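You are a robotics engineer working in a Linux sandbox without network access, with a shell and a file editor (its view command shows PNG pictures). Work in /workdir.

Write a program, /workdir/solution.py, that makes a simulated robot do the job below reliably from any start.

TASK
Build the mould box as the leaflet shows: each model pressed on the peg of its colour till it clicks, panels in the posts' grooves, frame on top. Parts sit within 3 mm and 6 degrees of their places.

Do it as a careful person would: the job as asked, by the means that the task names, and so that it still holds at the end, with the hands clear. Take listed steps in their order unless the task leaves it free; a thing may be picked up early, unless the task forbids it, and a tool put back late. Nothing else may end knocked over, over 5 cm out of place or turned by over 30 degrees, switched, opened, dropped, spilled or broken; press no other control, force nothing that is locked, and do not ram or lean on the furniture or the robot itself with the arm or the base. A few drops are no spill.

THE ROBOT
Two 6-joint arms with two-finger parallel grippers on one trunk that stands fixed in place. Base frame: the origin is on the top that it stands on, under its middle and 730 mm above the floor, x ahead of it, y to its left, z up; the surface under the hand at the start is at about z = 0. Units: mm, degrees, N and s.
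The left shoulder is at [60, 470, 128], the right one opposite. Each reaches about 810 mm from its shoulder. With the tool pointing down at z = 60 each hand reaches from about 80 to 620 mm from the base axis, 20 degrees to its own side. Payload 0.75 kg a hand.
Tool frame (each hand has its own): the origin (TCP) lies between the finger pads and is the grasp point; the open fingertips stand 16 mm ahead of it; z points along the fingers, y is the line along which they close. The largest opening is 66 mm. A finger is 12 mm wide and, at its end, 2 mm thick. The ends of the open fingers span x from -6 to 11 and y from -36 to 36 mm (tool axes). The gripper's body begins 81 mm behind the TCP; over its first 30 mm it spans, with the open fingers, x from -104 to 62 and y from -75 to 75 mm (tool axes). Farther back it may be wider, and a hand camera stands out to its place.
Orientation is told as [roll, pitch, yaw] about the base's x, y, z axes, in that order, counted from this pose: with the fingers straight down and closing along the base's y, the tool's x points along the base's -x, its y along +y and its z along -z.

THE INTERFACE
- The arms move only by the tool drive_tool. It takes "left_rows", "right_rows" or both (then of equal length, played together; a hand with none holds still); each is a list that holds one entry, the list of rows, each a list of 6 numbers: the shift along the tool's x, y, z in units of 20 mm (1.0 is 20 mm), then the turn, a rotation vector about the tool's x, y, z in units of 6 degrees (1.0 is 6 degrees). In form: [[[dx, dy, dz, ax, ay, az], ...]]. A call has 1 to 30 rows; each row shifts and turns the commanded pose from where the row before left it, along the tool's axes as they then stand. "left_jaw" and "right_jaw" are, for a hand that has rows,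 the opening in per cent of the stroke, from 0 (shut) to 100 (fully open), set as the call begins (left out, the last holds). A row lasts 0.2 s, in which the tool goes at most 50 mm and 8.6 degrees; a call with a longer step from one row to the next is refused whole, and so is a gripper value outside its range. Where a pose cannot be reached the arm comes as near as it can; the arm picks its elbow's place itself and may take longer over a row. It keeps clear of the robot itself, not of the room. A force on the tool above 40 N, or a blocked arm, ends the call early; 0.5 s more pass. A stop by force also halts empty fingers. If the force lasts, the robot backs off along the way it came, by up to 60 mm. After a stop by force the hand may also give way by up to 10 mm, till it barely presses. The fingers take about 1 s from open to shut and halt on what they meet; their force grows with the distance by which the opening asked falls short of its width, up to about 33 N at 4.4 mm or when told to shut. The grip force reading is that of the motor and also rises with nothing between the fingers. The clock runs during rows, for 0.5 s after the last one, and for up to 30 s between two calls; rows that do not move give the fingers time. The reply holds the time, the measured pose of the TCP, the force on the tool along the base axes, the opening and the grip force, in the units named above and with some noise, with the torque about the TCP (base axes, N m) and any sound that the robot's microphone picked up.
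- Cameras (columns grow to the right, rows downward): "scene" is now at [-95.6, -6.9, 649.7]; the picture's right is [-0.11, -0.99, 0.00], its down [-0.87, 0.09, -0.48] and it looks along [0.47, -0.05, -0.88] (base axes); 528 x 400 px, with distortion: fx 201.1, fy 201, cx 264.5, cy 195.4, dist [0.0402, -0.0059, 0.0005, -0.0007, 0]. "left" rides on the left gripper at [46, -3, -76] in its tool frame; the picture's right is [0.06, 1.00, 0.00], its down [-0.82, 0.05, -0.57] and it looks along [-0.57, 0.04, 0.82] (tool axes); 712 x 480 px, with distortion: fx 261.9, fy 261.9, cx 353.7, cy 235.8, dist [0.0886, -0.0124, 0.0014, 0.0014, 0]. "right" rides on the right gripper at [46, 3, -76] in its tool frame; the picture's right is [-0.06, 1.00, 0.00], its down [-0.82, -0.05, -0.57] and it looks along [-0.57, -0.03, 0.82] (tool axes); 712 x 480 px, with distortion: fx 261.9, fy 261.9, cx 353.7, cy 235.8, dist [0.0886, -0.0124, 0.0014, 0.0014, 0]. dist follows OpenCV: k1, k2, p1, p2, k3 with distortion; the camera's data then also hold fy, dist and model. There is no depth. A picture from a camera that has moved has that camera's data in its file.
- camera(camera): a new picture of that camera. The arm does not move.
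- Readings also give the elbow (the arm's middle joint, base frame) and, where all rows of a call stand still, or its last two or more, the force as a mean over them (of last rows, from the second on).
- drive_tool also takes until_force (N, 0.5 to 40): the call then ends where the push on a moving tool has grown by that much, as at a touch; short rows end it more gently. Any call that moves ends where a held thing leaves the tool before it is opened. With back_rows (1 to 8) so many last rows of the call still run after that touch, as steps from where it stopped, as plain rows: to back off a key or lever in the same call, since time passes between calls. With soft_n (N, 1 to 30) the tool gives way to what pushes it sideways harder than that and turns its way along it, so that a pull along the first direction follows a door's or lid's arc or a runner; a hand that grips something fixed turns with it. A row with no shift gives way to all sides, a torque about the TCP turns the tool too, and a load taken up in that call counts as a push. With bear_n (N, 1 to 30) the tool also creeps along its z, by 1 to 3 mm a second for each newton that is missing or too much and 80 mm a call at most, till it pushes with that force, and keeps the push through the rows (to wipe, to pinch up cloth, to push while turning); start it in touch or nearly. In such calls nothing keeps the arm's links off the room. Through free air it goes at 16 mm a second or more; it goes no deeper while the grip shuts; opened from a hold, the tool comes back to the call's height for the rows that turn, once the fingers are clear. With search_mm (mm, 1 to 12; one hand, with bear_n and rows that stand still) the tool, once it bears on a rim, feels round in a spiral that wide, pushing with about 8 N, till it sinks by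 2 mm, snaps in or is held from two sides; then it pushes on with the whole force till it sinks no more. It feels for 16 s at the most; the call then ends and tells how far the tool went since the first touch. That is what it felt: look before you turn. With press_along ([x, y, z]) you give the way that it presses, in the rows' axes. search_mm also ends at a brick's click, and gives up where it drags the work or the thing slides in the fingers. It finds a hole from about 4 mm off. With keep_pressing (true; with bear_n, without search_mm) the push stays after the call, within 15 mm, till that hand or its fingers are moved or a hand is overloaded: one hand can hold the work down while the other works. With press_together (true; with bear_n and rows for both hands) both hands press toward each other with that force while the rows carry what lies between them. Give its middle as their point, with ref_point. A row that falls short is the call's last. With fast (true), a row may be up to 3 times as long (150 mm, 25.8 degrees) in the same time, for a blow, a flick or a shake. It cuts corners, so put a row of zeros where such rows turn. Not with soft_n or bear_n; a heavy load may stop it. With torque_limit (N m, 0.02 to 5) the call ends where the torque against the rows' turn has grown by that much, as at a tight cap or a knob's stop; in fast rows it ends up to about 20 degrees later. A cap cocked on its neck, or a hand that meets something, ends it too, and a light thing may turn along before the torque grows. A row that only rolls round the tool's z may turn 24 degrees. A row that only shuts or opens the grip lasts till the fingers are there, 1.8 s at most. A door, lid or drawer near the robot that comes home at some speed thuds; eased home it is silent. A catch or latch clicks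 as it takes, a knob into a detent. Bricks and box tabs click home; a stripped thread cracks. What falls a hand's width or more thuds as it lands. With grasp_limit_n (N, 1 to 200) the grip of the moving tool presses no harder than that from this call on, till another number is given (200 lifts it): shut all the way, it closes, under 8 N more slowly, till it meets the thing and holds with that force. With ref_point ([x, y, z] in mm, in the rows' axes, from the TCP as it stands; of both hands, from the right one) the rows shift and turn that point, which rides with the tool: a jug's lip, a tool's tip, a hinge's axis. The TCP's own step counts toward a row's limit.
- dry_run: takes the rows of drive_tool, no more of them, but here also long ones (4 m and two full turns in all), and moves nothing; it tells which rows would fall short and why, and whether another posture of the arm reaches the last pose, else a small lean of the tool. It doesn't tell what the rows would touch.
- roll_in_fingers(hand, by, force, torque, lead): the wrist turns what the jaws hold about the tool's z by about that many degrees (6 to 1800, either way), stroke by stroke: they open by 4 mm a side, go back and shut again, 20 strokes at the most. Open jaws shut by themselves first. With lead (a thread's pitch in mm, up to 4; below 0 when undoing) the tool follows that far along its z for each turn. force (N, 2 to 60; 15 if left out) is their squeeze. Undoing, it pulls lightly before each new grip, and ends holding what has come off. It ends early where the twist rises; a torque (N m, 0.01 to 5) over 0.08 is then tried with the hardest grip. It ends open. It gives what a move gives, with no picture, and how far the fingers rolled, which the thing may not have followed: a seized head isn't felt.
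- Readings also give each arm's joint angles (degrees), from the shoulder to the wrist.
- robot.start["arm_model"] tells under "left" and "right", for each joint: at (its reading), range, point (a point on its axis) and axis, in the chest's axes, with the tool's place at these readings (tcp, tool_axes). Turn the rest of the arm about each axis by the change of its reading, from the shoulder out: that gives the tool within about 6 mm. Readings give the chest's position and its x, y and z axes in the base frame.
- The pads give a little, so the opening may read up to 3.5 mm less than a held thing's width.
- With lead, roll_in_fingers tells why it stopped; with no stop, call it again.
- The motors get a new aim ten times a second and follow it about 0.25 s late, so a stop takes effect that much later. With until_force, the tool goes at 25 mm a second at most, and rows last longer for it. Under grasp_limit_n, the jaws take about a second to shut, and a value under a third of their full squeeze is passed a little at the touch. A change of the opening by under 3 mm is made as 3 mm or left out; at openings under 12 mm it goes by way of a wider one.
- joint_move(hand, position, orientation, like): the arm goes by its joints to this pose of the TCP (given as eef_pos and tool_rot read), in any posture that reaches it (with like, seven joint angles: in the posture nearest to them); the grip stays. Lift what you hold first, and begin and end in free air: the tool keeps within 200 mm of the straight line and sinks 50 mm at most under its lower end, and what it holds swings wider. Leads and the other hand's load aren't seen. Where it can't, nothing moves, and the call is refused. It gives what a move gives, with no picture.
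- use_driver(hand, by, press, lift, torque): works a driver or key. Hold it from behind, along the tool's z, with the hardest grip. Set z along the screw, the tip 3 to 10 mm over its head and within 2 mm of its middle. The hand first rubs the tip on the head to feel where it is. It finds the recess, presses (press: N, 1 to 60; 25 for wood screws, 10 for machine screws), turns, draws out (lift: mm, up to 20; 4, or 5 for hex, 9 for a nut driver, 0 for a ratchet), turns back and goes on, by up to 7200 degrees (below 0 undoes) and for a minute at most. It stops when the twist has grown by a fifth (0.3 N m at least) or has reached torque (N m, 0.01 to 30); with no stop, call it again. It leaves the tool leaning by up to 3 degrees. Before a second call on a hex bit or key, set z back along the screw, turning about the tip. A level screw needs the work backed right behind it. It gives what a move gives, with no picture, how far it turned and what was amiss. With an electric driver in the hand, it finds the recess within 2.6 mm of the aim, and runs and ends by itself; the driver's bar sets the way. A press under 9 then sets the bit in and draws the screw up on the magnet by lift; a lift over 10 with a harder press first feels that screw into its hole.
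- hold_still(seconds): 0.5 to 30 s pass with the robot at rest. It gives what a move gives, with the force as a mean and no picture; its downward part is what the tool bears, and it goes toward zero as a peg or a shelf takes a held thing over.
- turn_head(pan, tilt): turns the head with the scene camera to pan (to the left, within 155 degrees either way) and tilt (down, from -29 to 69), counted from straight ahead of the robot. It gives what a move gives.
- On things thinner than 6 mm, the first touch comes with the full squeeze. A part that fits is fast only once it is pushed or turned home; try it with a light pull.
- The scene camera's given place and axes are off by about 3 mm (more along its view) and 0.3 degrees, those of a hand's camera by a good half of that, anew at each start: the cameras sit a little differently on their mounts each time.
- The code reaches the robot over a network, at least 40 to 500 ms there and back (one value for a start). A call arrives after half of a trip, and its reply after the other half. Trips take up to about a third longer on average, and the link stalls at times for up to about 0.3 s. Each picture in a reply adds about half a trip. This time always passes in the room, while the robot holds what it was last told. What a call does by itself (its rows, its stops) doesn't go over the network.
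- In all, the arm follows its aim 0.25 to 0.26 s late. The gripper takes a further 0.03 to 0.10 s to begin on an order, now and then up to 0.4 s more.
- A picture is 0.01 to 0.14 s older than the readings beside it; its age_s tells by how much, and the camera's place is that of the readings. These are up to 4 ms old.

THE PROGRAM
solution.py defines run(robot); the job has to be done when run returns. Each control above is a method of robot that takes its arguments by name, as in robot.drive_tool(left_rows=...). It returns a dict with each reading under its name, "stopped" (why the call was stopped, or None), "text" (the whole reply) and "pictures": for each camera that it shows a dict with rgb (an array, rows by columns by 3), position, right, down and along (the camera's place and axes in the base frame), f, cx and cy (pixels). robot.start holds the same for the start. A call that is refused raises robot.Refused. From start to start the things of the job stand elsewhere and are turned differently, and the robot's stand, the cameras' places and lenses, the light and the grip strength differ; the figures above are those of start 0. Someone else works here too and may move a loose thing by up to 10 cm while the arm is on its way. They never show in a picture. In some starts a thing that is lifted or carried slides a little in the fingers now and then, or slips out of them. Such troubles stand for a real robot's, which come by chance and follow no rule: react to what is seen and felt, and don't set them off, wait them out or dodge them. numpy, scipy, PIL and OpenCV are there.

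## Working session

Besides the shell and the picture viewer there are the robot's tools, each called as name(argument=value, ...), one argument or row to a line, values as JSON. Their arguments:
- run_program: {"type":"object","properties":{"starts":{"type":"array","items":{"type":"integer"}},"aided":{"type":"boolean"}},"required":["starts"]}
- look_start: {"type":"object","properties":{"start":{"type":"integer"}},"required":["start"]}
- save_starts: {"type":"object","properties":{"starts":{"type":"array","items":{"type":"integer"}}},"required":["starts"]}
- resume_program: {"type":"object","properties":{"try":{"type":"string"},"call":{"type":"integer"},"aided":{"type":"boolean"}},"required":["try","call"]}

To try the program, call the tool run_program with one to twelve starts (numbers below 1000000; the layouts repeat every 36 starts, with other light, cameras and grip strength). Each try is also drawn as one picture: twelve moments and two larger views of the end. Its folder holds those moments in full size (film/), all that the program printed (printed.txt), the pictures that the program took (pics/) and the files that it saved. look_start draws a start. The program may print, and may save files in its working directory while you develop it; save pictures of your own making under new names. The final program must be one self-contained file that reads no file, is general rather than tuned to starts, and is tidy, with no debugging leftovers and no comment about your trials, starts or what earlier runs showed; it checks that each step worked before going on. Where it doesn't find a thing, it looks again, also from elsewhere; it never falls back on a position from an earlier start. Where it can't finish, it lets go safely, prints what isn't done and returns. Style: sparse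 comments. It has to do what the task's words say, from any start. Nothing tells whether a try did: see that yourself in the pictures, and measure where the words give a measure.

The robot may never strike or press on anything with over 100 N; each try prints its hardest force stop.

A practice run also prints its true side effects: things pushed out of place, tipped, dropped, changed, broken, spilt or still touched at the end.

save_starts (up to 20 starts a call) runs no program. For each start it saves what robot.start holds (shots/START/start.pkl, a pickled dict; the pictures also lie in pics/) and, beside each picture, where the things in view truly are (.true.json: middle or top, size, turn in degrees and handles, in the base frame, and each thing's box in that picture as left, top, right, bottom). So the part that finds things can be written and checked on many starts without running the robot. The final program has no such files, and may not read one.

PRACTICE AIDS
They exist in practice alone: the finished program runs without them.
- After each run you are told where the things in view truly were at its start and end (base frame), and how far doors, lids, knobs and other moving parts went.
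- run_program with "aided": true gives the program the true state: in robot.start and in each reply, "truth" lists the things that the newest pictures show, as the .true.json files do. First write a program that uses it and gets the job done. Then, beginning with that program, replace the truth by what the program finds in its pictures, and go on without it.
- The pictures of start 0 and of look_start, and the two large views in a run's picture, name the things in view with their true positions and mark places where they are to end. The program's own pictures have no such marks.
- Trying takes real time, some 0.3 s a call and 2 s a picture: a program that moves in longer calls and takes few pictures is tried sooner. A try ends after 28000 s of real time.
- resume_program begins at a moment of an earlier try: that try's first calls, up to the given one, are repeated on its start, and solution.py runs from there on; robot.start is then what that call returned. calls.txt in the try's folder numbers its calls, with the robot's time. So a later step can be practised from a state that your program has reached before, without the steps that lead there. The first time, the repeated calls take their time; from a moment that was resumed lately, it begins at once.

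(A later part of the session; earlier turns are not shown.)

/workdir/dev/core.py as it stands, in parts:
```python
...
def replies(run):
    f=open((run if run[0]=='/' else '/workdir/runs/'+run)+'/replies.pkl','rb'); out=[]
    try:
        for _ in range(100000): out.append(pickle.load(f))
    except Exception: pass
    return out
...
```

run_program(
  starts=[108,111,112,113,114,116,117,119,120,121,123,126],
  aided=false,
)

```text
start 108: the program ran to its end; ended at 871 s after 291 calls; force stops 0; side effects: none; picture: runs/030_start108/film.png
truly, at the start (base frame, mm): mould base middle [295.0, -51.0, 12.0], turned -107.0 degrees; corner post middle [412.0, 218.0, 36.0], turned -131.0 degrees; corner post middle [104.0, 114.0, 36.0], turned 111.0 degrees; corner post middle [209.0, 325.0, 36.0], turned -107.0 degrees; corner post middle [428.0, 334.0, 36.0], turned -104.0 degrees; short side panel middle [246.0, 246.0, 34.0], turned -115.0 degrees; short side panel middle [278.0, 231.0, 34.0], turned -115.0 degrees; long side panel middle [311.0, 216.0, 34.0], turned -115.0 degrees; long side panel middle [344.0, 201.0, 34.0], turned -115.0 degrees; tie frame middle [349.0, -316.0, 6.0], turned -82.0 degrees; model buoy middle [184.0, -221.0, 13.0], turned 39.0 degrees; model cask middle [149.0, 61.0, 11.0], turned 116.0 degrees; model capstan middle [175.0, -289.0, 12.0], turned -34.0 degrees; slotted block middle [295.0, 223.0, 11.0], turned -115.0 degrees; mould box leaflet middle [555.0, 44.0, 133.0], turned -92.0 degrees; silicone tub middle [600.0, -320.0, 65.0], turned -90.0 degrees
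truly, at the end (base frame, mm): mould base middle [294.0, -51.0, 12.0], turned -107.0 degrees; corner post middle [226.0, -103.0, 42.0], turned 163.0 degrees; corner post middle [196.0, -194.0, 11.0], turned -135.0 degrees; corner post middle [362.0, 2.0, 42.0], turned -17.0 degrees; corner post middle [266.0, 31.0, 42.0], turned 73.0 degrees; short side panel middle [246.0, 246.0, 34.0], turned -115.0 degrees; short side panel middle [278.0, 231.0, 34.0], turned -115.0 degrees; long side panel middle [311.0, 216.0, 34.0], turned -115.0 degrees; long side panel middle [344.0, 201.0, 34.0], turned -115.0 degrees; tie frame middle [349.0, -316.0, 6.0], turned -82.0 degrees; model buoy middle [305.0, -14.0, 36.0], turned 150.0 degrees; model cask middle [294.0, -51.0, 34.0], turned -95.0 degrees; model capstan middle [283.0, -87.0, 34.0], turned -63.0 degrees; lamp mast middle [285.0, 540.0, 27.0], turned -90.0 degrees; anchor windlass middle [365.0, 535.0, 12.0], turned -104.0 degrees; tug funnel middle [340.0, 610.0, 20.0], turned -90.0 degrees
the fingers missed the post
the post isn't where it seemed to be
the post won't go into its place as it is held
no way to bring the post to its place
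no way to bring the post to its place
no way to bring the post to its place
no way to bring the post to its place
no way to bring the post to its place
no way to bring the post to its place
no way to bring the post to its place
no way to bring the post to its place
no way to bring the post to its place
no way to bring the post to its place
no way to bring the post to its place
no way to bring the post to its place
no way to bring the post to its place
no way to bring the post to its place
no way to bring the post to its place
no way to bring the post to its place
no way to bring the post to its place
no way to bring the post to its place
Not done: post, long panel, short panel, frame

start 111: the program ran to its end; ended at 940 s after 264 calls; force stops 0; side effects: none; picture: runs/030_start111/film.png
truly, at the start (base frame, mm): mould base middle [326.0, -18.0, 12.0], turned -15.0 degrees; corner post middle [223.0, 230.0, 36.0], turned 134.0 degrees; corner post middle [165.0, -78.0, 36.0], turned 128.0 degrees; corner post middle [150.0, 213.0, 36.0], turned 68.0 degrees; corner post middle [264.0, 293.0, 36.0], turned -28.0 degrees; short side panel middle [302.0, 186.0, 34.0], turned -73.0 degrees; short side panel middle [337.0, 197.0, 34.0], turned -73.0 degrees; long side panel middle [371.0, 208.0, 34.0], turned -73.0 degrees; long side panel middle [405.0, 218.0, 34.0], turned -73.0 degrees; tie frame middle [408.0, -266.0, 6.0], turned -105.0 degrees; model buoy middle [126.0, -183.0, 13.0], turned 117.0 degrees; model cask middle [156.0, -376.0, 11.0], turned 123.0 degrees; model capstan middle [284.0, -275.0, 12.0], turned 91.0 degrees; slotted block middle [354.0, 202.0, 11.0], turned -73.0 degrees; mould box leaflet middle [617.0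, 0.0, 133.0], turned -89.0 degrees; silicone tub middle [650.0, -370.0, 65.0], turned -90.0 degrees
truly, at the end (base frame, mm): mould base middle [326.0, -18.0, 12.0], turned -15.0 degrees; corner post middle [223.0, 230.0, 36.0], turned 134.0 degrees; corner post middle [165.0, -78.0, 36.0], turned 128.0 degrees; corner post middle [150.0, 213.0, 36.0], turned 68.0 degrees; corner post middle [264.0, 293.0, 36.0], turned -28.0 degrees; short side panel middle [302.0, 186.0, 34.0], turned -73.0 degrees; short side panel middle [337.0, 197.0, 34.0], turned -73.0 degrees; long side panel middle [371.0, 208.0, 34.0], turned -73.0 degrees; long side panel middle [405.0, 218.0, 34.0], turned -73.0 degrees; tie frame middle [408.0, -266.0, 6.0], turned -105.0 degrees; model buoy middle [384.0, -150.0, 15.0], turned -123.0 degrees; model cask middle [326.0, -18.0, 34.0], turned 178.0 degrees; model capstan middle [284.0, -275.0, 12.0], turned 91.0 degrees; lamp mast middle [335.0, 490.0, 27.0], turned -90.0 degrees; tug funnel middle [320.0, 565.0, 20.0], turned -90.0 degrees; wheelhouse roof middle [245.0, 475.0, 9.0], turned -100.0 degrees
the buoy isn't where it was
the buoy isn't where it seemed to be
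the buoy isn't where it seemed to be
no buoy is in sight
the buoy isn't where it seemed to be
the buoy isn't where it seemed to be
no buoy is in sight
the buoy isn't where it was
the buoy isn't where it seemed to be
the buoy isn't where it seemed to be
no buoy is in sight
the buoy isn't where it was
Not done: buoy, capstan, post, long panel, short panel, frame

start 112: the program ran to its end; ended at 1029 s after 383 calls; force stops 0; side effects: none; picture: runs/030_start112/film.png
truly, at the start (base frame, mm): mould base middle [207.0, -86.0, 12.0], turned -174.0 degrees; corner post middle [286.0, 376.0, 36.0], turned -52.0 degrees; corner post middle [245.0, 303.0, 36.0], turned 85.0 degrees; corner post middle [323.0, 27.0, 36.0], turned 92.0 degrees; corner post middle [105.0, 275.0, 36.0], turned 177.0 degrees; short side panel middle [246.0, 221.0, 34.0], turned -83.0 degrees; short side panel middle [281.0, 225.0, 34.0], turned -83.0 degrees; long side panel middle [317.0, 230.0, 34.0], turned -83.0 degrees; long side panel middle [353.0, 235.0, 34.0], turned -83.0 degrees; tie frame middle [374.0, -352.0, 6.0], turned -95.0 degrees; model buoy middle [15.0, -132.0, 13.0], turned -2.0 degrees; model cask middle [296.0, -212.0, 11.0], turned 85.0 degrees; model capstan middle [355.0, 96.0, 12.0], turned 158.0 degrees; slotted block middle [299.0, 228.0, 11.0], turned -83.0 degrees; mould box leaflet middle [531.0, -1.0, 133.0], turned -87.0 degrees; silicone tub middle [600.0, -320.0, 65.0], turned -90.0 degrees
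truly, at the end (base frame, mm): mould base middle [207.0, -86.0, 12.0], turned -173.0 degrees; corner post middle [131.0, -44.0, 42.0], turned 96.0 degrees; corner post middle [271.0, -29.0, 42.0], turned 7.0 degrees; corner post middle [282.0, -128.0, 42.0], turned -83.0 degrees; corner post middle [143.0, -144.0, 42.0], turned -173.0 degrees; short side panel middle [137.0, -95.0, 42.0], turned -84.0 degrees; short side panel middle [276.0, -79.0, 42.0], turned 97.0 degrees; long side panel middle [212.0, -136.0, 42.0], turned -173.0 degrees; long side panel middle [201.0, -37.0, 42.0], turned -174.0 degrees; tie frame middle [206.0, -87.0, 74.0], turned 6.0 degrees; model buoy middle [244.0, -82.0, 36.0], turned -8.0 degrees; model cask middle [207.0, -86.0, 34.0], turned -174.0 degrees; model capstan middle [169.0, -91.0, 34.0], turned -156.0 degrees; lamp mast middle [285.0, 540.0, 27.0], turned -90.0 degrees; anchor windlass middle [365.0, 535.0, 12.0], turned -104.0 degrees; wheelhouse roof middle [195.0, 525.0, 9.0], turned -100.0 degrees
The mould box is built.

start 113: the program ran to its end; ended at 1117 s after 382 calls; force stops 0; side effects: none; picture: runs/030_start113/film.png
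truly, at the start (base frame, mm): mould base middle [208.0, -80.0, 12.0], turned 73.0 degrees; corner post middle [239.0, 69.0, 36.0], turned 168.0 degrees; corner post middle [27.0, 82.0, 36.0], turned 84.0 degrees; corner post middle [249.0, 321.0, 36.0], turned -59.0 degrees; corner post middle [168.0, 91.0, 36.0], turned -79.0 degrees; short side panel middle [269.0, 172.0, 34.0], turned -90.0 degrees; short side panel middle [305.0, 172.0, 34.0], turned -90.0 degrees; long side panel middle [341.0, 172.0, 34.0], turned -90.0 degrees; long side panel middle [377.0, 172.0, 34.0], turned -90.0 degrees; tie frame middle [291.0, -425.0, 6.0], turned 151.0 degrees; model buoy middle [367.0, -269.0, 13.0], turned 33.0 degrees; model cask middle [145.0, -274.0, 11.0], turned 60.0 degrees; model capstan middle [295.0, -238.0, 12.0], turned -77.0 degrees; slotted block middle [323.0, 172.0, 11.0], turned -90.0 degrees; mould box leaflet middle [549.0, -58.0, 133.0], turned -93.0 degrees; model paint pot middle [612.0, 256.0, 24.0], turned -78.0 degrees
truly, at the end (base frame, mm): mould base middle [208.0, -80.0, 12.0], turned 73.0 degrees; corner post middle [236.0, -161.0, 42.0], turned -107.0 degrees; corner post middle [140.0, -133.0, 42.0], turned 164.0 degrees; corner post middle [180.0, 2.0, 42.0], turned 73.0 degrees; corner post middle [276.0, -27.0, 42.0], turned -17.0 degrees; short side panel middle [228.0, -13.0, 42.0], turned -17.0 degrees; long side panel middle [256.0, -95.0, 42.0], turned 73.0 degrees; long side panel middle [159.0, -66.0, 42.0], turned 73.0 degrees; tie frame middle [208.0, -80.0, 74.0], turned 73.0 degrees; model buoy middle [197.0, -116.0, 36.0], turned -127.0 degrees; model cask middle [208.0, -80.0, 34.0], turned 156.0 degrees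; model capstan middle [219.0, -44.0, 34.0], turned 14.0 degrees; tug funnel middle [340.0, 510.0, 20.0], turned -90.0 degrees; tug funnel middle [270.0, 515.0, 20.0], turned -90.0 degrees; lamp mast middle [285.0, 440.0, 27.0], turned -90.0 degrees; anchor windlass middle [365.0, 435.0, 12.0], turned -104.0 degrees
The mould box is built.

start 114: the program ran to its end; ended at 1113 s after 408 calls; force stops 0; side effects: none; picture: runs/030_start114/film.png
truly, at the start (base frame, mm): mould base middle [332.0, -46.0, 12.0], turned -19.0 degrees; corner post middle [16.0, 213.0, 36.0], turned -69.0 degrees; corner post middle [434.0, 265.0, 36.0], turned -69.0 degrees; corner post middle [188.0, 203.0, 36.0], turned 58.0 degrees; corner post middle [209.0, 263.0, 36.0], turned 79.0 degrees; short side panel middle [265.0, 211.0, 34.0], turned -88.0 degrees; short side panel middle [301.0, 212.0, 34.0], turned -88.0 degrees; long side panel middle [337.0, 214.0, 34.0], turned -88.0 degrees; long side panel middle [373.0, 215.0, 34.0], turned -88.0 degrees; tie frame middle [321.0, -298.0, 6.0], turned 137.0 degrees; model buoy middle [99.0, -211.0, 13.0], turned 19.0 degrees; model cask middle [23.0, -193.0, 11.0], turned -172.0 degrees; model capstan middle [138.0, -132.0, 12.0], turned -84.0 degrees; slotted block middle [319.0, 213.0, 11.0], turned -88.0 degrees; mould box leaflet middle [565.0, -4.0, 133.0], turned -91.0 degrees; silicone tub middle [600.0, -320.0, 65.0], turned -90.0 degrees
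truly, at the end (base frame, mm): mould base middle [332.0, -45.0, 12.0], turned -18.0 degrees; corner post middle [414.0, -19.0, 42.0], turned -18.0 degrees; corner post middle [281.0, 24.0, 42.0], turned 72.0 degrees; corner post middle [383.0, -115.0, 42.0], turned -108.0 degrees; corner post middle [249.0, -71.0, 42.0], turned 162.0 degrees; short side panel middle [399.0, -68.0, 42.0], turned -108.0 degrees; short side panel middle [265.0, -23.0, 42.0], turned -108.0 degrees; long side panel middle [315.0, -93.0, 42.0], turned 161.0 degrees; long side panel middle [347.0, 3.0, 42.0], turned 162.0 degrees; tie frame middle [332.0, -46.0, 74.0], turned 162.0 degrees; model buoy middle [296.0, -33.0, 36.0], turned 154.0 degrees; model cask middle [332.0, -45.0, 34.0], turned 149.0 degrees; model capstan middle [368.0, -57.0, 34.0], turned -85.0 degrees; lamp mast middle [285.0, 540.0, 27.0], turned -90.0 degrees; anchor windlass middle [365.0, 535.0, 12.0], turned -104.0 degrees; wheelhouse roof middle [195.0, 525.0, 9.0], turned -100.0 degrees
The mould box is built.

start 116: the program ran to its end; ended at 1422 s after 467 calls; force stops 0; side effects: none; picture: runs/030_start116/film.png
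truly, at the start (base frame, mm): mould base middle [341.0, -43.0, 12.0], turned -168.0 degrees; corner post middle [212.0, -219.0, 36.0], turned -86.0 degrees; corner post middle [251.0, 90.0, 36.0], turned 32.0 degrees; corner post middle [90.0, 236.0, 36.0], turned 5.0 degrees; corner post middle [302.0, 114.0, 36.0], turned -13.0 degrees; short side panel middle [224.0, 237.0, 34.0], turned -80.0 degrees; short side panel middle [260.0, 243.0, 34.0], turned -80.0 degrees; long side panel middle [295.0, 249.0, 34.0], turned -80.0 degrees; long side panel middle [331.0, 255.0, 34.0], turned -80.0 degrees; tie frame middle [345.0, -251.0, 6.0], turned 95.0 degrees; model buoy middle [88.0, -260.0, 13.0], turned -103.0 degrees; model cask middle [159.0, -185.0, 11.0], turned 25.0 degrees; model capstan middle [162.0, 68.0, 12.0], turned -175.0 degrees; slotted block middle [278.0, 246.0, 11.0], turned -80.0 degrees; mould box leaflet middle [569.0, -10.0, 133.0], turned -90.0 degrees; silicone tub middle [600.0, -320.0, 65.0], turned -90.0 degrees
truly, at the end (base frame, mm): mould base middle [340.0, -44.0, 12.0], turned -168.0 degrees; corner post middle [419.0, -79.0, 42.0], turned -78.0 degrees; corner post middle [282.0, -108.0, 42.0], turned -169.0 degrees; corner post middle [261.0, -10.0, 42.0], turned 102.0 degrees; corner post middle [399.0, 19.0, 42.0], turned 12.0 degrees; short side panel middle [410.0, -30.0, 42.0], turned -78.0 degrees; short side panel middle [272.0, -59.0, 42.0], turned 102.0 degrees; long side panel middle [351.0, -93.0, 42.0], turned -168.0 degrees; long side panel middle [331.0, 5.0, 42.0], turned -168.0 degrees; tie frame middle [340.0, -45.0, 74.0], turned 12.0 degrees; model buoy middle [378.0, -36.0, 36.0], turned -171.0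 degrees; model cask middle [340.0, -44.0, 34.0], turned 145.0 degrees; model capstan middle [303.0, -52.0, 34.0], turned 161.0 degrees; lamp mast middle [285.0, 540.0, 27.0], turned -90.0 degrees; anchor windlass middle [365.0, 535.0, 12.0], turned -104.0 degrees; wheelhouse roof middle [195.0, 525.0, 9.0], turned -100.0 degrees
the buoy doesn't lie as it did
the post doesn't lie as it did
The mould box is built.

start 117: the program ran to its end; ended at 1154 s after 385 calls; force stops 0; side effects: none; picture: runs/030_start117/film.png
truly, at the start (base frame, mm): mould base middle [216.0, -69.0, 12.0], turned 81.0 degrees; corner post middle [410.0, 149.0, 36.0], turned 88.0 degrees; corner post middle [375.0, -20.0, 36.0], turned -7.0 degrees; corner post middle [394.0, 328.0, 36.0], turned 111.0 degrees; corner post middle [59.0, 60.0, 36.0], turned 154.0 degrees; short side panel middle [249.0, 180.0, 34.0], turned -90.0 degrees; short side panel middle [285.0, 180.0, 34.0], turned -90.0 degrees; long side panel middle [321.0, 180.0, 34.0], turned -90.0 degrees; long side panel middle [357.0, 180.0, 34.0], turned -90.0 degrees; tie frame middle [375.0, -334.0, 6.0], turned 6.0 degrees; model buoy middle [207.0, -325.0, 13.0], turned 38.0 degrees; model cask middle [402.0, -171.0, 11.0], turned 48.0 degrees; model capstan middle [217.0, -425.0, 12.0], turned 88.0 degrees; mould box leaflet middle [569.0, -10.0, 133.0], turned -90.0 degrees; slotted block middle [303.0, 180.0, 11.0], turned -90.0 degrees; silicone tub middle [600.0, -320.0, 65.0], turned -90.0 degrees
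truly, at the end (base frame, mm): mould base middle [216.0, -68.0, 12.0], turned 81.0 degrees; corner post middle [177.0, 9.0, 42.0], turned 81.0 degrees; corner post middle [156.0, -130.0, 42.0], turned 171.0 degrees; corner post middle [276.0, -7.0, 42.0], turned -9.0 degrees; corner post middle [255.0, -146.0, 42.0], turned -99.0 degrees; short side panel middle [205.0, -138.0, 42.0], turned 171.0 degrees; short side panel middle [227.0, 1.0, 42.0], turned -9.0 degrees; long side panel middle [265.0, -77.0, 42.0], turned 82.0 degrees; long side panel middle [166.0, -61.0, 42.0], turned -99.0 degrees; tie frame middle [215.0, -69.0, 74.0], turned 81.0 degrees; model buoy middle [210.0, -106.0, 36.0], turned -69.0 degrees; model cask middle [216.0, -68.0, 34.0], turned -154.0 degrees; model capstan middle [222.0, -31.0, 34.0], turned 128.0 degrees; lamp mast middle [285.0, 540.0, 27.0], turned -90.0 degrees; anchor windlass middle [365.0, 535.0, 12.0], turned -104.0 degrees; tug funnel middle [340.0, 610.0, 20.0], turned -90.0 degrees
the long panel has missed a groove
The mould box is built.

start 119: the program ran to its end; ended at 934 s after 346 calls; force stops 0; side effects: none; picture: runs/030_start119/film.png
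truly, at the start (base frame, mm): mould base middle [387.0, 50.0, 12.0], turned 7.0 degrees; corner post middle [319.0, -97.0, 36.0], turned 32.0 degrees; corner post middle [144.0, -104.0, 36.0], turned 74.0 degrees; corner post middle [42.0, 132.0, 36.0], turned 105.0 degrees; corner post middle [122.0, 285.0, 36.0], turned 99.0 degrees; short side panel middle [219.0, 237.0, 34.0], turned -63.0 degrees; short side panel middle [251.0, 253.0, 34.0], turned -63.0 degrees; long side panel middle [283.0, 269.0, 34.0], turned -63.0 degrees; long side panel middle [315.0, 285.0, 34.0], turned -63.0 degrees; tie frame middle [373.0, -292.0, 6.0], turned -111.0 degrees; model buoy middle [416.0, -103.0, 13.0], turned -86.0 degrees; model cask middle [315.0, -161.0, 11.0], turned 180.0 degrees; model capstan middle [214.0, 53.0, 12.0], turned -51.0 degrees; slotted block middle [267.0, 261.0, 11.0], turned -63.0 degrees; mould box leaflet middle [616.0, 1.0, 133.0], turned -89.0 degrees; model paint pot middle [662.0, 356.0, 24.0], turned -78.0 degrees
truly, at the end (base frame, mm): mould base middle [387.0, 50.0, 12.0], turned 7.0 degrees; corner post middle [462.0, 8.0, 42.0], turned -83.0 degrees; corner post middle [323.0, -9.0, 42.0], turned -173.0 degrees; corner post middle [311.0, 90.0, 42.0], turned 97.0 degrees; corner post middle [450.0, 108.0, 42.0], turned 7.0 degrees; short side panel middle [457.0, 57.0, 42.0], turned -83.0 degrees; short side panel middle [317.0, 40.0, 42.0], turned 97.0 degrees; long side panel middle [392.0, 0.0, 42.0], turned 7.0 degrees; long side panel middle [381.0, 99.0, 42.0], turned 7.0 degrees; tie frame middle [387.0, 49.0, 74.0], turned -173.0 degrees; model buoy middle [349.0, 45.0, 36.0], turned -158.0 degrees; model cask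 middle [387.0, 50.0, 34.0], turned -158.0 degrees; model capstan middle [424.0, 54.0, 34.0], turned -171.0 degrees; lamp mast middle [335.0, 540.0, 27.0], turned -90.0 degrees; wheelhouse roof middle [245.0, 525.0, 9.0], turned -100.0 degrees; tug funnel middle [320.0, 615.0, 20.0], turned -90.0 degrees
The mould box is built.

start 120: the program ran to its end; ended at 1056 s after 382 calls; force stops 0; side effects: none; picture: runs/030_start120/film.png
truly, at the start (base frame, mm): mould base middle [317.0, -100.0, 12.0], turned 87.0 degrees; corner post middle [139.0, -64.0, 36.0], turned 79.0 degrees; corner post middle [268.0, 211.0, 36.0], turned -108.0 degrees; corner post middle [177.0, 88.0, 36.0], turned 91.0 degrees; corner post middle [163.0, 28.0, 36.0], turned -27.0 degrees; short side panel middle [344.0, 134.0, 34.0], turned -115.0 degrees; short side panel middle [377.0, 119.0, 34.0], turned -115.0 degrees; long side panel middle [409.0, 103.0, 34.0], turned -115.0 degrees; long side panel middle [442.0, 88.0, 34.0], turned -115.0 degrees; tie frame middle [236.0, -428.0, 6.0], turned -59.0 degrees; model buoy middle [434.0, -194.0, 13.0], turned 9.0 degrees; model cask middle [190.0, -137.0, 11.0], turned 155.0 degrees; model capstan middle [445.0, -16.0, 12.0], turned 118.0 degrees; slotted block middle [393.0, 111.0, 11.0], turned -115.0 degrees; mould box leaflet middle [617.0, -56.0, 133.0], turned -91.0 degrees; silicone tub middle [650.0, -370.0, 65.0], turned -90.0 degrees
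truly, at the end (base frame, mm): mould base middle [317.0, -99.0, 12.0], turned 87.0 degrees; corner post middle [264.0, -167.0, 42.0], turned 178.0 degrees; corner post middle [270.0, -27.0, 42.0], turned 87.0 degrees; corner post middle [364.0, -171.0, 42.0], turned -93.0 degrees; corner post middle [370.0, -31.0, 42.0], turned -3.0 degrees; short side panel middle [320.0, -30.0, 42.0], turned 177.0 degrees; short side panel middle [314.0, -169.0, 42.0], turned 178.0 degrees; long side panel middle [267.0, -97.0, 42.0], turned 88.0 degrees; long side panel middle [367.0, -101.0, 42.0], turned -92.0 degrees; tie frame middle [317.0, -99.0, 74.0], turned 88.0 degrees; model buoy middle [315.0, -137.0, 36.0], turned -23.0 degrees; model cask middle [317.0, -99.0, 34.0], turned 119.0 degrees; model capstan middle [319.0, -62.0, 34.0], turned 124.0 degrees; lamp mast middle [335.0, 490.0, 27.0], turned -90.0 degrees; wheelhouse roof middle [245.0, 475.0, 9.0], turned -100.0 degrees; tug funnel middle [320.0, 565.0, 20.0], turned -90.0 degrees
The mould box is built.

start 121: the program ran to its end; ended at 1009 s after 369 calls; force stops 0; side effects: none; picture: runs/030_start121/film.png
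truly, at the start (base frame, mm): mould base middle [201.0, 39.0, 12.0], turned -117.0 degrees; corner post middle [399.0, 7.0, 36.0], turned 124.0 degrees; corner post middle [442.0, 251.0, 36.0], turned -162.0 degrees; corner post middle [394.0, 349.0, 36.0], turned -43.0 degrees; corner post middle [427.0, 155.0, 36.0], turned 50.0 degrees; short side panel middle [270.0, 228.0, 34.0], turned -83.0 degrees; short side panel middle [306.0, 233.0, 34.0], turned -83.0 degrees; long side panel middle [341.0, 237.0, 34.0], turned -83.0 degrees; long side panel middle [377.0, 241.0, 34.0], turned -83.0 degrees; tie frame middle [275.0, -210.0, 6.0], turned 92.0 degrees; model buoy middle [139.0, -243.0, 13.0], turned -154.0 degrees; model cask middle [414.0, -251.0, 11.0], turned 155.0 degrees; model capstan middle [88.0, -309.0, 12.0], turned -12.0 degrees; slotted block middle [323.0, 235.0, 11.0], turned -83.0 degrees; mould box leaflet middle [578.0, -19.0, 133.0], turned -94.0 degrees; silicone tub middle [650.0, -320.0, 65.0], turned -90.0 degrees
truly, at the end (base frame, mm): mould base middle [201.0, 38.0, 12.0], turned -117.0 degrees; corner post middle [214.0, -47.0, 42.0], turned -117.0 degrees; corner post middle [124.0, -2.0, 42.0], turned 153.0 degrees; corner post middle [188.0, 123.0, 42.0], turned 63.0 degrees; corner post middle [277.0, 78.0, 42.0], turned -27.0 degrees; short side panel middle [169.0, -25.0, 42.0], turned 153.0 degrees; short side panel middle [233.0, 100.0, 42.0], turned 153.0 degrees; long side panel middle [245.0, 16.0, 42.0], turned -117.0 degrees; long side panel middle [156.0, 61.0, 42.0], turned -118.0 degrees; tie frame middle [201.0, 38.0, 74.0], turned 63.0 degrees; model buoy middle [218.0, 72.0, 36.0], turned -127.0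 degrees; model cask middle [201.0, 38.0, 34.0], turned -168.0 degrees; model capstan middle [183.0, 4.0, 34.0], turned -74.0 degrees; lamp mast middle [335.0, 540.0, 27.0], turned -90.0 degrees; wheelhouse roof middle [245.0, 525.0, 9.0], turned -100.0 degrees; anchor windlass middle [415.0, 535.0, 12.0], turned -104.0 degrees
The mould box is built.

start 123: the program ran to its end; ended at 1198 s after 439 calls; force stops 1, the hardest at 45 N; side effects: none; picture: runs/030_start123/film.png
truly, at the start (base frame, mm): mould base middle [298.0, -27.0, 12.0], turned 95.0 degrees; corner post middle [220.0, 363.0, 36.0], turned -178.0 degrees; corner post middle [48.0, 284.0, 36.0], turned -80.0 degrees; corner post middle [94.0, -18.0, 36.0], turned 88.0 degrees; corner post middle [175.0, 79.0, 36.0], turned 177.0 degrees; short side panel middle [319.0, 201.0, 34.0], turned -88.0 degrees; short side panel middle [355.0, 203.0, 34.0], turned -88.0 degrees; long side panel middle [391.0, 204.0, 34.0], turned -88.0 degrees; long side panel middle [427.0, 205.0, 34.0], turned -88.0 degrees; tie frame middle [87.0, -223.0, 6.0], turned 166.0 degrees; model buoy middle [159.0, -96.0, 13.0], turned -51.0 degrees; model cask middle [373.0, -236.0, 11.0], turned 115.0 degrees; model capstan middle [242.0, -413.0, 12.0], turned -50.0 degrees; silicone tub middle [600.0, -370.0, 65.0], turned -90.0 degrees; silicone tub middle [600.0, -470.0, 65.0], turned -90.0 degrees; mould box leaflet middle [543.0, -96.0, 133.0], turned -89.0 degrees
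truly, at the end (base frame, mm): mould base middle [298.0, -26.0, 12.0], turned 95.0 degrees; corner post middle [242.0, 40.0, 42.0], turned 95.0 degrees; corner post middle [254.0, -100.0, 42.0], turned -175.0 degrees; corner post middle [353.0, -92.0, 42.0], turned -85.0 degrees; short side panel middle [303.0, -96.0, 42.0], turned -175.0 degrees; long side panel middle [347.0, -23.0, 42.0], turned 95.0 degrees; long side panel middle [248.0, -31.0, 42.0], turned -85.0 degrees; tie frame middle [297.0, -26.0, 74.0], turned -85.0 degrees; model buoy middle [301.0, -64.0, 36.0], turned -56.0 degrees; model cask middle [298.0, -26.0, 34.0], turned -177.0 degrees; model capstan middle [295.0, 11.0, 34.0], turned 170.0 degrees; lamp mast middle [285.0, 490.0, 27.0], turned -90.0 degrees; anchor windlass middle [365.0, 485.0, 12.0], turned -104.0 degrees; tug funnel middle [270.0, 565.0, 20.0], turned -90.0 degrees; tug funnel middle [340.0, 560.0, 20.0], turned -90.0 degrees; wheelhouse roof middle [195.0, 475.0, 9.0], turned -100.0 degrees
the right arm was stopped: stopped in row 10 (right hand): the force on the tool passed its limit at 45 N (the readings are from after the stop); the commanded pose is now the measured one
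the short panel won't go into its place as it is held
the fingers missed the short panel
The mould box is built.

start 126: the program ran to its end; ended at 1012 s after 400 calls; force stops 0; side effects: none; picture: runs/030_start126/film.png
truly, at the start (base frame, mm): mould base middle [346.0, 17.0, 12.0], turned -106.0 degrees; corner post middle [389.0, 324.0, 36.0], turned 67.0 degrees; corner post middle [109.0, -42.0, 36.0], turned -67.0 degrees; corner post middle [52.0, 123.0, 36.0], turned -70.0 degrees; corner post middle [401.0, 375.0, 36.0], turned 125.0 degrees; short side panel middle [191.0, 217.0, 34.0], turned -66.0 degrees; short side panel middle [224.0, 232.0, 34.0], turned -66.0 degrees; long side panel middle [257.0, 247.0, 34.0], turned -66.0 degrees; long side panel middle [290.0, 262.0, 34.0], turned -66.0 degrees; tie frame middle [329.0, -366.0, 6.0], turned 38.0 degrees; model buoy middle [-17.0, -249.0, 13.0], turned -169.0 degrees; model cask middle [217.0, -160.0, 11.0], turned -69.0 degrees; model capstan middle [339.0, -220.0, 12.0], turned 5.0 degrees; slotted block middle [240.0, 240.0, 11.0], turned -66.0 degrees; mould box leaflet middle [566.0, -1.0, 133.0], turned -90.0 degrees; silicone tub middle [600.0, -320.0, 65.0], turned -90.0 degrees
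truly, at the end (base frame, mm): mould base middle [345.0, 17.0, 12.0], turned -106.0 degrees; corner post middle [412.0, 71.0, 42.0], turned -16.0 degrees; corner post middle [374.0, -65.0, 42.0], turned -106.0 degrees; corner post middle [278.0, -37.0, 42.0], turned 164.0 degrees; corner post middle [316.0, 98.0, 42.0], turned 74.0 degrees; short side panel middle [326.0, -51.0, 42.0], turned -16.0 degrees; short side panel middle [365.0, 85.0, 42.0], turned 164.0 degrees; long side panel middle [393.0, 3.0, 42.0], turned -106.0 degrees; long side panel middle [297.0, 31.0, 42.0], turned -106.0 degrees; tie frame middle [346.0, 17.0, 74.0], turned -106.0 degrees; model buoy middle [356.0, 53.0, 36.0], turned -106.0 degrees; model cask middle [345.0, 17.0, 34.0], turned -91.0 degrees; model capstan middle [335.0, -20.0, 34.0], turned -41.0 degrees; lamp mast middle [285.0, 540.0, 27.0], turned -90.0 degrees; anchor windlass middle [365.0, 535.0, 12.0], turned -104.0 degrees; wheelhouse roof middle [195.0, 525.0, 9.0], turned -100.0 degrees
The mould box is built.
```

```bash
cd /workdir; ls runs/030_start108 runs/030_start108/pics | head -120 | tr '\n' ' '; echo; head -c 1500 runs/030_start108/calls.txt; grep -n "camera\|turn_head" runs/030_start111/calls.txt | cut -c1-60 | tr '\n' ';'
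```

```text
runs/030_start108: calls.txt film film.png pics printed.txt solution.py  runs/030_start108/pics: 000_left.json 000_left.png 000_right.json 000_right.png 000_scene.json 000_scene.png 008_scene.json 008_scene.png 011_right.json 011_right.png 015_right.json 015_right.png 019_right.json 019_right.png 022_right.json 022_right.png 026_right.json 026_right.png 032_right.json 032_right.png 036_right.json 036_right.png 042_left.json 042_left.png 046_left.json 046_left.png 049_left.json 049_left.png 053_left.json 053_left.png 057_left.json 057_left.png 060_left.json 060_left.png 062_left.json 062_left.png 066_left.json 066_left.png 071_right.json 071_right.png 082_right.json 082_right.png 084_right.json 084_right.png 097_right.json 097_right.png 101_right.json 101_right.png 104_right.json 104_right.png 112_right.json 112_right.png 114_right.json 114_right.png 128_right.json 128_right.png 132_right.json 132_right.png 135_right.json 135_right.png 144_right.json 144_right.png 147_right.json 147_right.png 159_right.json 159_right.png 162_left.json 162_left.png 165_left.json 165_left.png 176_left.json 176_left.png 178_left.json 178_left.png 188_left.json 188_left.png 191_left.json 191_left.png 194_left.json 194_left.png 201_left.json 201_left.png 203_left.json 203_left.png 213_left.json 213_left.png 224_left.json 224_left.png 228_left.json 228_left.png 230_left.json 230_left.png 240_left.json 240_left.png 242_left.json 242_left.png 252_left.json 252_left.png 255_left.json 255_left.png 259_right.json 259_right.png 270_left.json 270_left.png 273_left.json 273_left.png 276_scene.json 276_scene.png 278_left.json 278_left.png 280_left.json 
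1 1.0 s joint_move
2 2.0 s joint_move
3 5.6 s drive_tool
4 10.0 s drive_tool
5 11.3 s turn_head
6 11.6 s camera
7 23.0 s drive_tool
8 23.2 s camera
9 31.1 s drive_tool
10 34.2 s drive_tool
11 34.5 s camera
12 42.4 s drive_tool
13 46.8 s drive_tool
14 47.0 s camera
15 54.9 s drive_tool
16 55.1 s camera
17 63.3 s drive_tool
18 67.1 s drive_tool
19 67.3 s camera
20 76.5 s drive_tool
21 83.3 s drive_tool
22 84.4 s drive_tool
23 84.7 s camera
24 93.5 s drive_tool
25 95.0 s drive_tool
26 95.3 s camera
27 104.3 s drive_tool
28 110.5 s drive_tool
29 114.8 s drive_tool
30 115.1 s camera
31 123.1 s drive_tool
32 126.8 s drive_tool
33 127.1 s camera
34 133.8 s drive_tool
35 134.1 s camera
36 142.2 s drive_tool
37 143.8 s drive_tool
38 144.0 s camera
39 152.7 s drive_tool
40 154.6 s drive_tool
41 154.8 s camera
42 162.8 s drive_tool
43 163.0 s camera
44 169.2 s drive_tool
45 169.4 s camera
46 178.5 s drive_tool
47 180.4 s drive_tool
48 180.7 s camera
49 189.7 s drive_tool
50 196.6 s drive_tool
51 197.6 s drive_tool
52 197.8 s camera
53 200.1 s drive_tool
54 201.9 s drive_tool
55 203.5 s drive_tool
56 205.1 s drive_tool
57 206.2 s drive_tool
58 208.3 s drive_tool
59 215.4 s drive_tool
60 219.8 s drive_tool
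61 220.1 s camera
62 222.2 s drive_tool
63 222.4 s camera
64 225.5 s drive_tool
65 227.1 s drive_tool
66 229.3 s drive_tool
67 231.1 s drive_tool
68 232.6 s drive_tool
69 234.2 s drive_tool
70 235.7 s drive_tool
71 237.3 s drive_tool
72 238.5 s drive_tool
73 240.9 s drive_tool
74 241.1 5:5 10.9 s turn_head;6:6 11.0 s camera;8:8 22.9 s camera;11:11 34.0 s camera;14:14 46.9 s camera;18:18 62.5 s camera;21:21 72.3 s camera;23:23 79.0 s camera;26:26 88.7 s camera;29:29 101.0 s camera;32:32 111.0 s camera;34:34 117.6 s camera;36:36 125.4 s camera;39:39 135.8 s camera;42:42 145.7 s camera;44:44 152.7 s camera;47:47 165.5 s camera;49:49 200.2 s camera;59:59 221.7 s camera;67:67 233.6 s camera;71:71 249.7 s camera;78:78 269.4 s camera;80:80 271.4 s camera;91:91 288.1 s camera;94:94 296.2 s camera;97:97 317.0 s camera;105:105 338.3 s camera;112:112 349.0 s camera;114:114 356.7 s camera;117:117 367.6 s turn_head;118:118 367.7 s camera;121:121 381.2 s camera;123:123 393.3 s camera;125:125 405.4 s turn_head;126:126 405.5 s camera;127:127 413.4 s turn_head;128:128 413.5 s camera;129:129 421.0 s turn_head;130:130 421.1 s camera;132:132 431.5 s camera;134:134 435.2 s camera;138:138 448.3 s camera;141:141 455.8 s camera;143:143 462.2 s camera;145:145 469.0 s turn_head;146:146 469.1 s camera;147:147 476.6 s turn_head;148:148 476.7 s camera;149:149 484.2 s turn_head;150:150 484.3 s camera;152:152 494.8 s camera;154:154 498.3 s camera;157:157 507.3 s camera;159:159 510.8 s camera;161:161 515.7 s turn_head;162:162 515.8 s camera;164:164 526.9 s camera;166:166 538.4 s camera;168:168 550.8 s turn_head;169:169 550.9 s camera;170:170 558.5 s turn_head;171:171 558.8 s camera;172:172 565.6 s turn_head;173:173 565.7 s camera;175:175 575.9 s camera;177:177 579.5 s camera;180:180 589.5 s camera;183:183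 598.8 s camera;185:185 605.4 s camera;187:187 612.1 s turn_head;188:188 612.2 s camera;189:189 618.6 s turn_head;190:190 618.7 s camera;191:191 626.4 s turn_head;192:192 626.5 s camera;194:194 636.9 s camera;196:196 640.6 s camera;199:199 649.2 s camera;201:201 652.7 s camera;203:203 657.8 s turn_head;204:204 657.9 s camera;206:206 668.3 s camera;208:208 679.3 s camera;211:211 717.7 s camera;213:213 732.1 s turn_head;214:214 732.2 s camera;217:217 743.8 s camera;219:219 754.6 s camera;221:221 766.7 s turn_head;222:222 766.8 s camera;223:223 773.6 s turn_head;224:224 773.7 s camera;225:225 779.4 s turn_head;226:226 779.5 s camera;228:228 789.0 s camera;230:230 792.6 s camera;233:233 801.1 s camera;236:236 808.6 s camera;238:238 815.1 s camera;240:240 821.8 s turn_head;241:241 821.9 s camera;242:242 827.8 s turn_head;243:243 827.9 s camera;244:244 833.7 s turn_head;245:245 833.8 s camera;247:247 842.6 s camera;249:249 846.2 s camera;252:252 857.2 s camera;254:254 861.0 s camera;256:256 865.8 s turn_head;257:257 865.9 s camera;259:259 876.5 s camera;261:261 888.5 s camera;263:263 923.8 s camera;
```

```bash
cd /workdir; python3 -c "
import cv2
for n in (108,111):
    im=cv2.imread(f'runs/030_start{n}/film.png'); print(im.shape); cv2.imwrite(f'view/f{n}.png',cv2.resize(im,None,fx=1100/im.shape[1],fy=1100/im.shape[1],interpolation=cv2.INTER_AREA))"; cat dev/lastpics.py
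```

```text
(1000, 1280, 3)
(1000, 1280, 3)
# lastpics.py RUN STARTS... : the last hand picture of each try, side by side
import sys,glob
from PIL import Image, ImageDraw
run=sys.argv[1]; S=sys.argv[2:]
W,H=400,270; nc=min(len(S),4 if len(S)>4 else 2)
out=Image.new('RGB',(W*nc,H*((len(S)+nc-1)//nc)))
for i,s in enumerate(S):
    f=sorted(glob.glob(f'/workdir/runs/{run}_start{s}/pics/*.png'),key=lambda p:int(p.split('/')[-1].split('_')[0]))[-1]
    im=Image.open(f).convert('RGB').crop((106,0,606,338)).resize((W,H)); ImageDraw.Draw(im).text((4,4),s,fill=(255,0,0))
    out.paste(im,(W*(i%nc),H*(i//nc)))
out.save('/workdir/view/a.png')
```

```bash
cd /workdir; cat > dev/pics.py <<'EOF'
# pics.py RUN from to [w=] [nc=] : pictures by file number
import sys,glob,cv2,numpy as np
a=[x for x in sys.argv[2:] if '=' not in x]; o=dict(w='330',nc='4',crop='1'); o.update(x.split('=') for x in sys.argv[2:] if '=' in x)
fs=sorted(glob.glob(f'/workdir/runs/{sys.argv[1]}/pics/*.png'),key=lambda p:int(p.split('/')[-1].split('_')[0]))
num=lambda p:int(p.split('/')[-1].split('_')[0])
fs=[f for f in fs if int(a[0])<=num(f)<=int(a[1])] if len(a)==2 else [f for f in fs if str(num(f)) in a]
w=int(o['w']); h=w*2//3; ims=[]
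for f in fs:
    im=cv2.imread(f)
    if o['crop']=='1' and 'scene' not in f: im=im[:340,100:610]
    im=cv2.resize(im,(w,h),interpolation=cv2.INTER_AREA); im=np.clip(im*(215/np.percentile(im,98)),0,255).astype(np.uint8)
    cv2.putText(im,f.split('/')[-1][:-4],(4,14),0,.5,(0,0,255),1,cv2.LINE_AA); ims.append(im)
nc=min(int(o['nc']),len(ims))
while len(ims)%nc: ims.append(ims[0]*0)
cv2.imwrite('/workdir/view/a.png',np.vstack([np.hstack(ims[i:i+nc]) for i in range(0,len(ims),nc)]))
EOF
python3 dev/pics.py 030_start111 95 142; cp view/a.png view/b.png;  python3 dev/pics.py 030_start108 250 300
```

```text
(no output)
```

View /workdir/view/b.png

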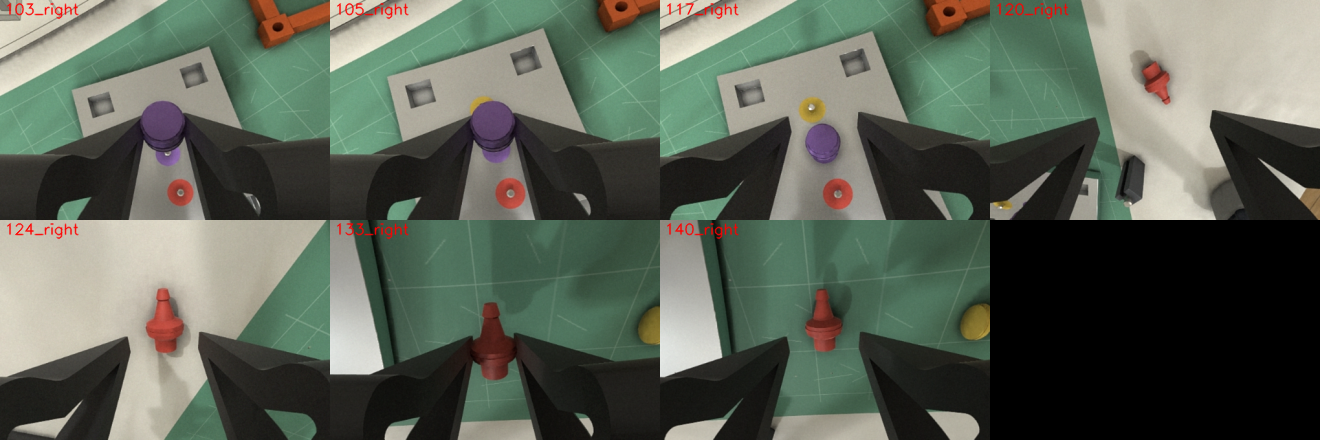

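View /workdir/view/a.png

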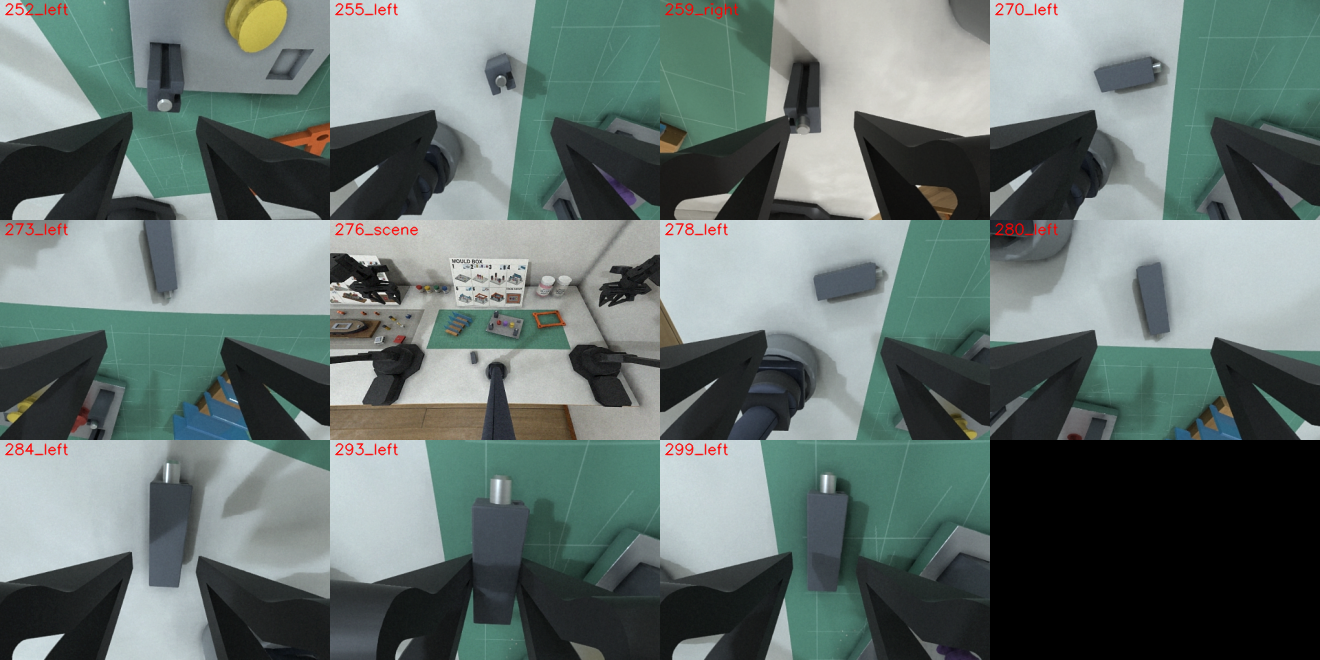

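```bash
cd /workdir; python3 dev/pics.py 030_start111 140 165 w=330; cp view/a.png view/b.png;  python3 dev/pics.py 030_start108 300 400; cat runs/030_start108/pics/255_left.json | head -c 900; echo; cat runs/030_start108/pics/259_right.json | head -c 900; sed -n '205,292p' runs/030_start108/calls.txt | tr '\n' ';' | sed 's/ s drive_tool//g'
```

```text
{"position": [89.9, 136.8, 218.5], "right": [0.9992, 0.0066, 0.0378], "down": [-0.0174, -0.8007, 0.5988], "along": [0.0343, -0.599, -0.8], "f": 261.9, "cx": 353.7, "cy": 235.8, "fy": 261.9, "dist": [0.0886, -0.0124, 0.0014, 0.0014, 0], "model": "radial", "age_s": 0.035}
{"position": [127.1, 33.0, 154.1], "right": [-0.9574, -0.2789, 0.0751], "down": [-0.129, 0.6458, 0.7525], "along": [-0.2584, 0.7107, -0.6542], "f": 261.9, "cx": 353.7, "cy": 235.8, "fy": 261.9, "dist": [0.0886, -0.0124, 0.0014, 0.0014, 0], "model": "radial", "age_s": 0.02}205 572.5;206 574.9;207 581.8;208 585.7;209 589.3;210 590.8;211 592.0;212 594.2;213 594.4 s camera;214 597.9;215 602.2;216 602.5 s camera;217 611.0;218 617.8;219 619.2;220 619.5 s camera;221 622.3;222 624.0;223 625.6;224 627.0;225 628.3;226 630.7;227 637.8;228 639.3;229 644.8;230 645.0 s camera;231 660.4;232 660.6 s camera;233 673.0;234 674.2 s turn_head;235 674.5 s camera;236 688.7;237 688.9 s camera;238 700.1;239 700.3 s camera;240 717.0;241 721.0;242 721.3 s camera;243 724.0;244 725.5;245 727.1;246 728.7;247 729.8;248 732.1;249 739.0;250 740.5;251 740.8 s camera;252 743.6;253 745.7;254 747.2;255 748.4;256 750.5;257 750.7 s camera;258 758.5;259 765.4;260 766.8;261 767.0 s camera;262 769.5;263 771.3;264 773.0;265 774.6;266 776.2;267 777.3;268 779.4;269 786.4;270 791.2;271 791.4 s camera;272 793.9;273 794.2 s camera;274 798.4;275 800.5;276 806.6;277 809.1;278 810.7;279 812.6;280 812.8 s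 camera;281 849.7;282 853.0;283 853.2 s camera;284 856.1;285 857.7;286 859.8;287 861.4;288 862.6;289 864.8;290 865.1 s camera;291 871.2;
```

View /workdir/view/b.png

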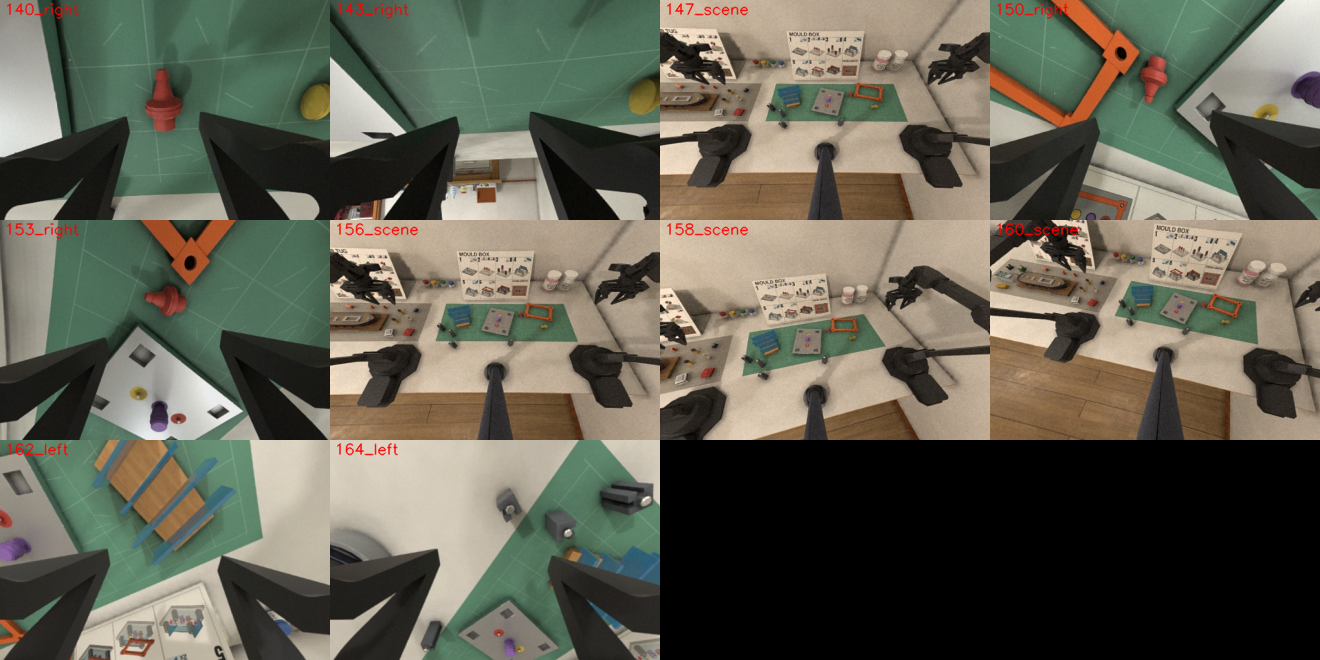

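View /workdir/view/a.png

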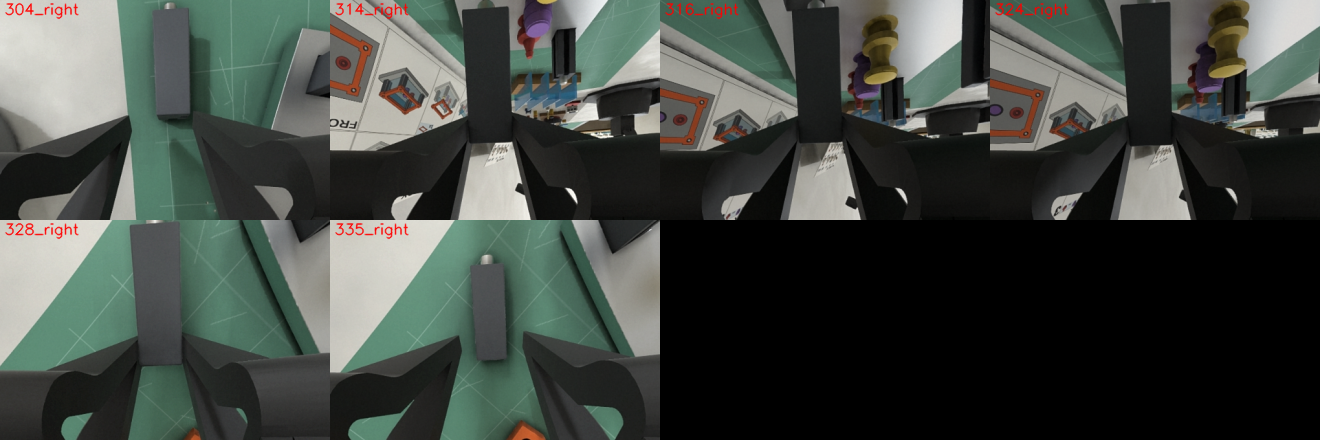

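```bash
cd /workdir/dev; cat > rests.py <<'EOF'
from core import *
import collections
C=collections.Counter()
for d in sorted(glob.glob('/workdir/runs/02[4-9]_start*')):
    seen=set()
    for c,r in enumerate(replies(d.split('/')[-1])):
        if c and r[0]=='camera':
            for t in r[2].get('truth') or []:
                if t['name'] in('model cask','model buoy','model capstan') and t['centre'][2]<19: seen.add((t['name'],t['centre'][2],t['tilt']))
    C.update(seen)
for k in sorted(C): print(k,C[k])
EOF
timeout 200 python3 rests.py; cd ..; ls runs/030_start123/pics/*.png | sed 's/.*\///;s/.png//' | tail -32 | tr '\n' ' '; echo;  ls runs/030_start117/pics/*.png | sed 's/.*\///;s/.png//' | tail -36 | tr '\n' ' '
```

```text
('model buoy', 12.0, 90) 6
('model buoy', 13.0, 90) 72
('model capstan', 12.0, 93) 72
('model cask', 11.0, 78) 11
('model cask', 11.0, 79) 72
('model cask', 18.0, 0) 2
305_left 308_left 315_left 322_left 329_left 332_left 338_left 340_right 349_right 356_right 359_right 368_right 372_right 378_right 382_right 389_right 393_right 403_right 408_right 410_left 421_right 424_left 435_left 437_right 446_right 453_right 462_right 464_right 466_right 470_right 480_right 489_right 
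217_left 221_left 225_right 235_right 237_right 248_right 251_right 254_right 262_right 264_right 273_right 276_left 286_left 292_left 302_right 305_left 316_left 324_left 332_right 334_right 342_right 348_right 355_right 359_left 369_left 376_left 383_left 387_right 396_right 404_right 412_right 415_right 417_right 420_right 426_right 435_right 
```

```bash
cd /workdir; python3 dev/pics.py 030_start123 382 453; cp view/a.png view/b.png;  python3 dev/pics.py 030_start117 273 334
```

```text
(no output)
```

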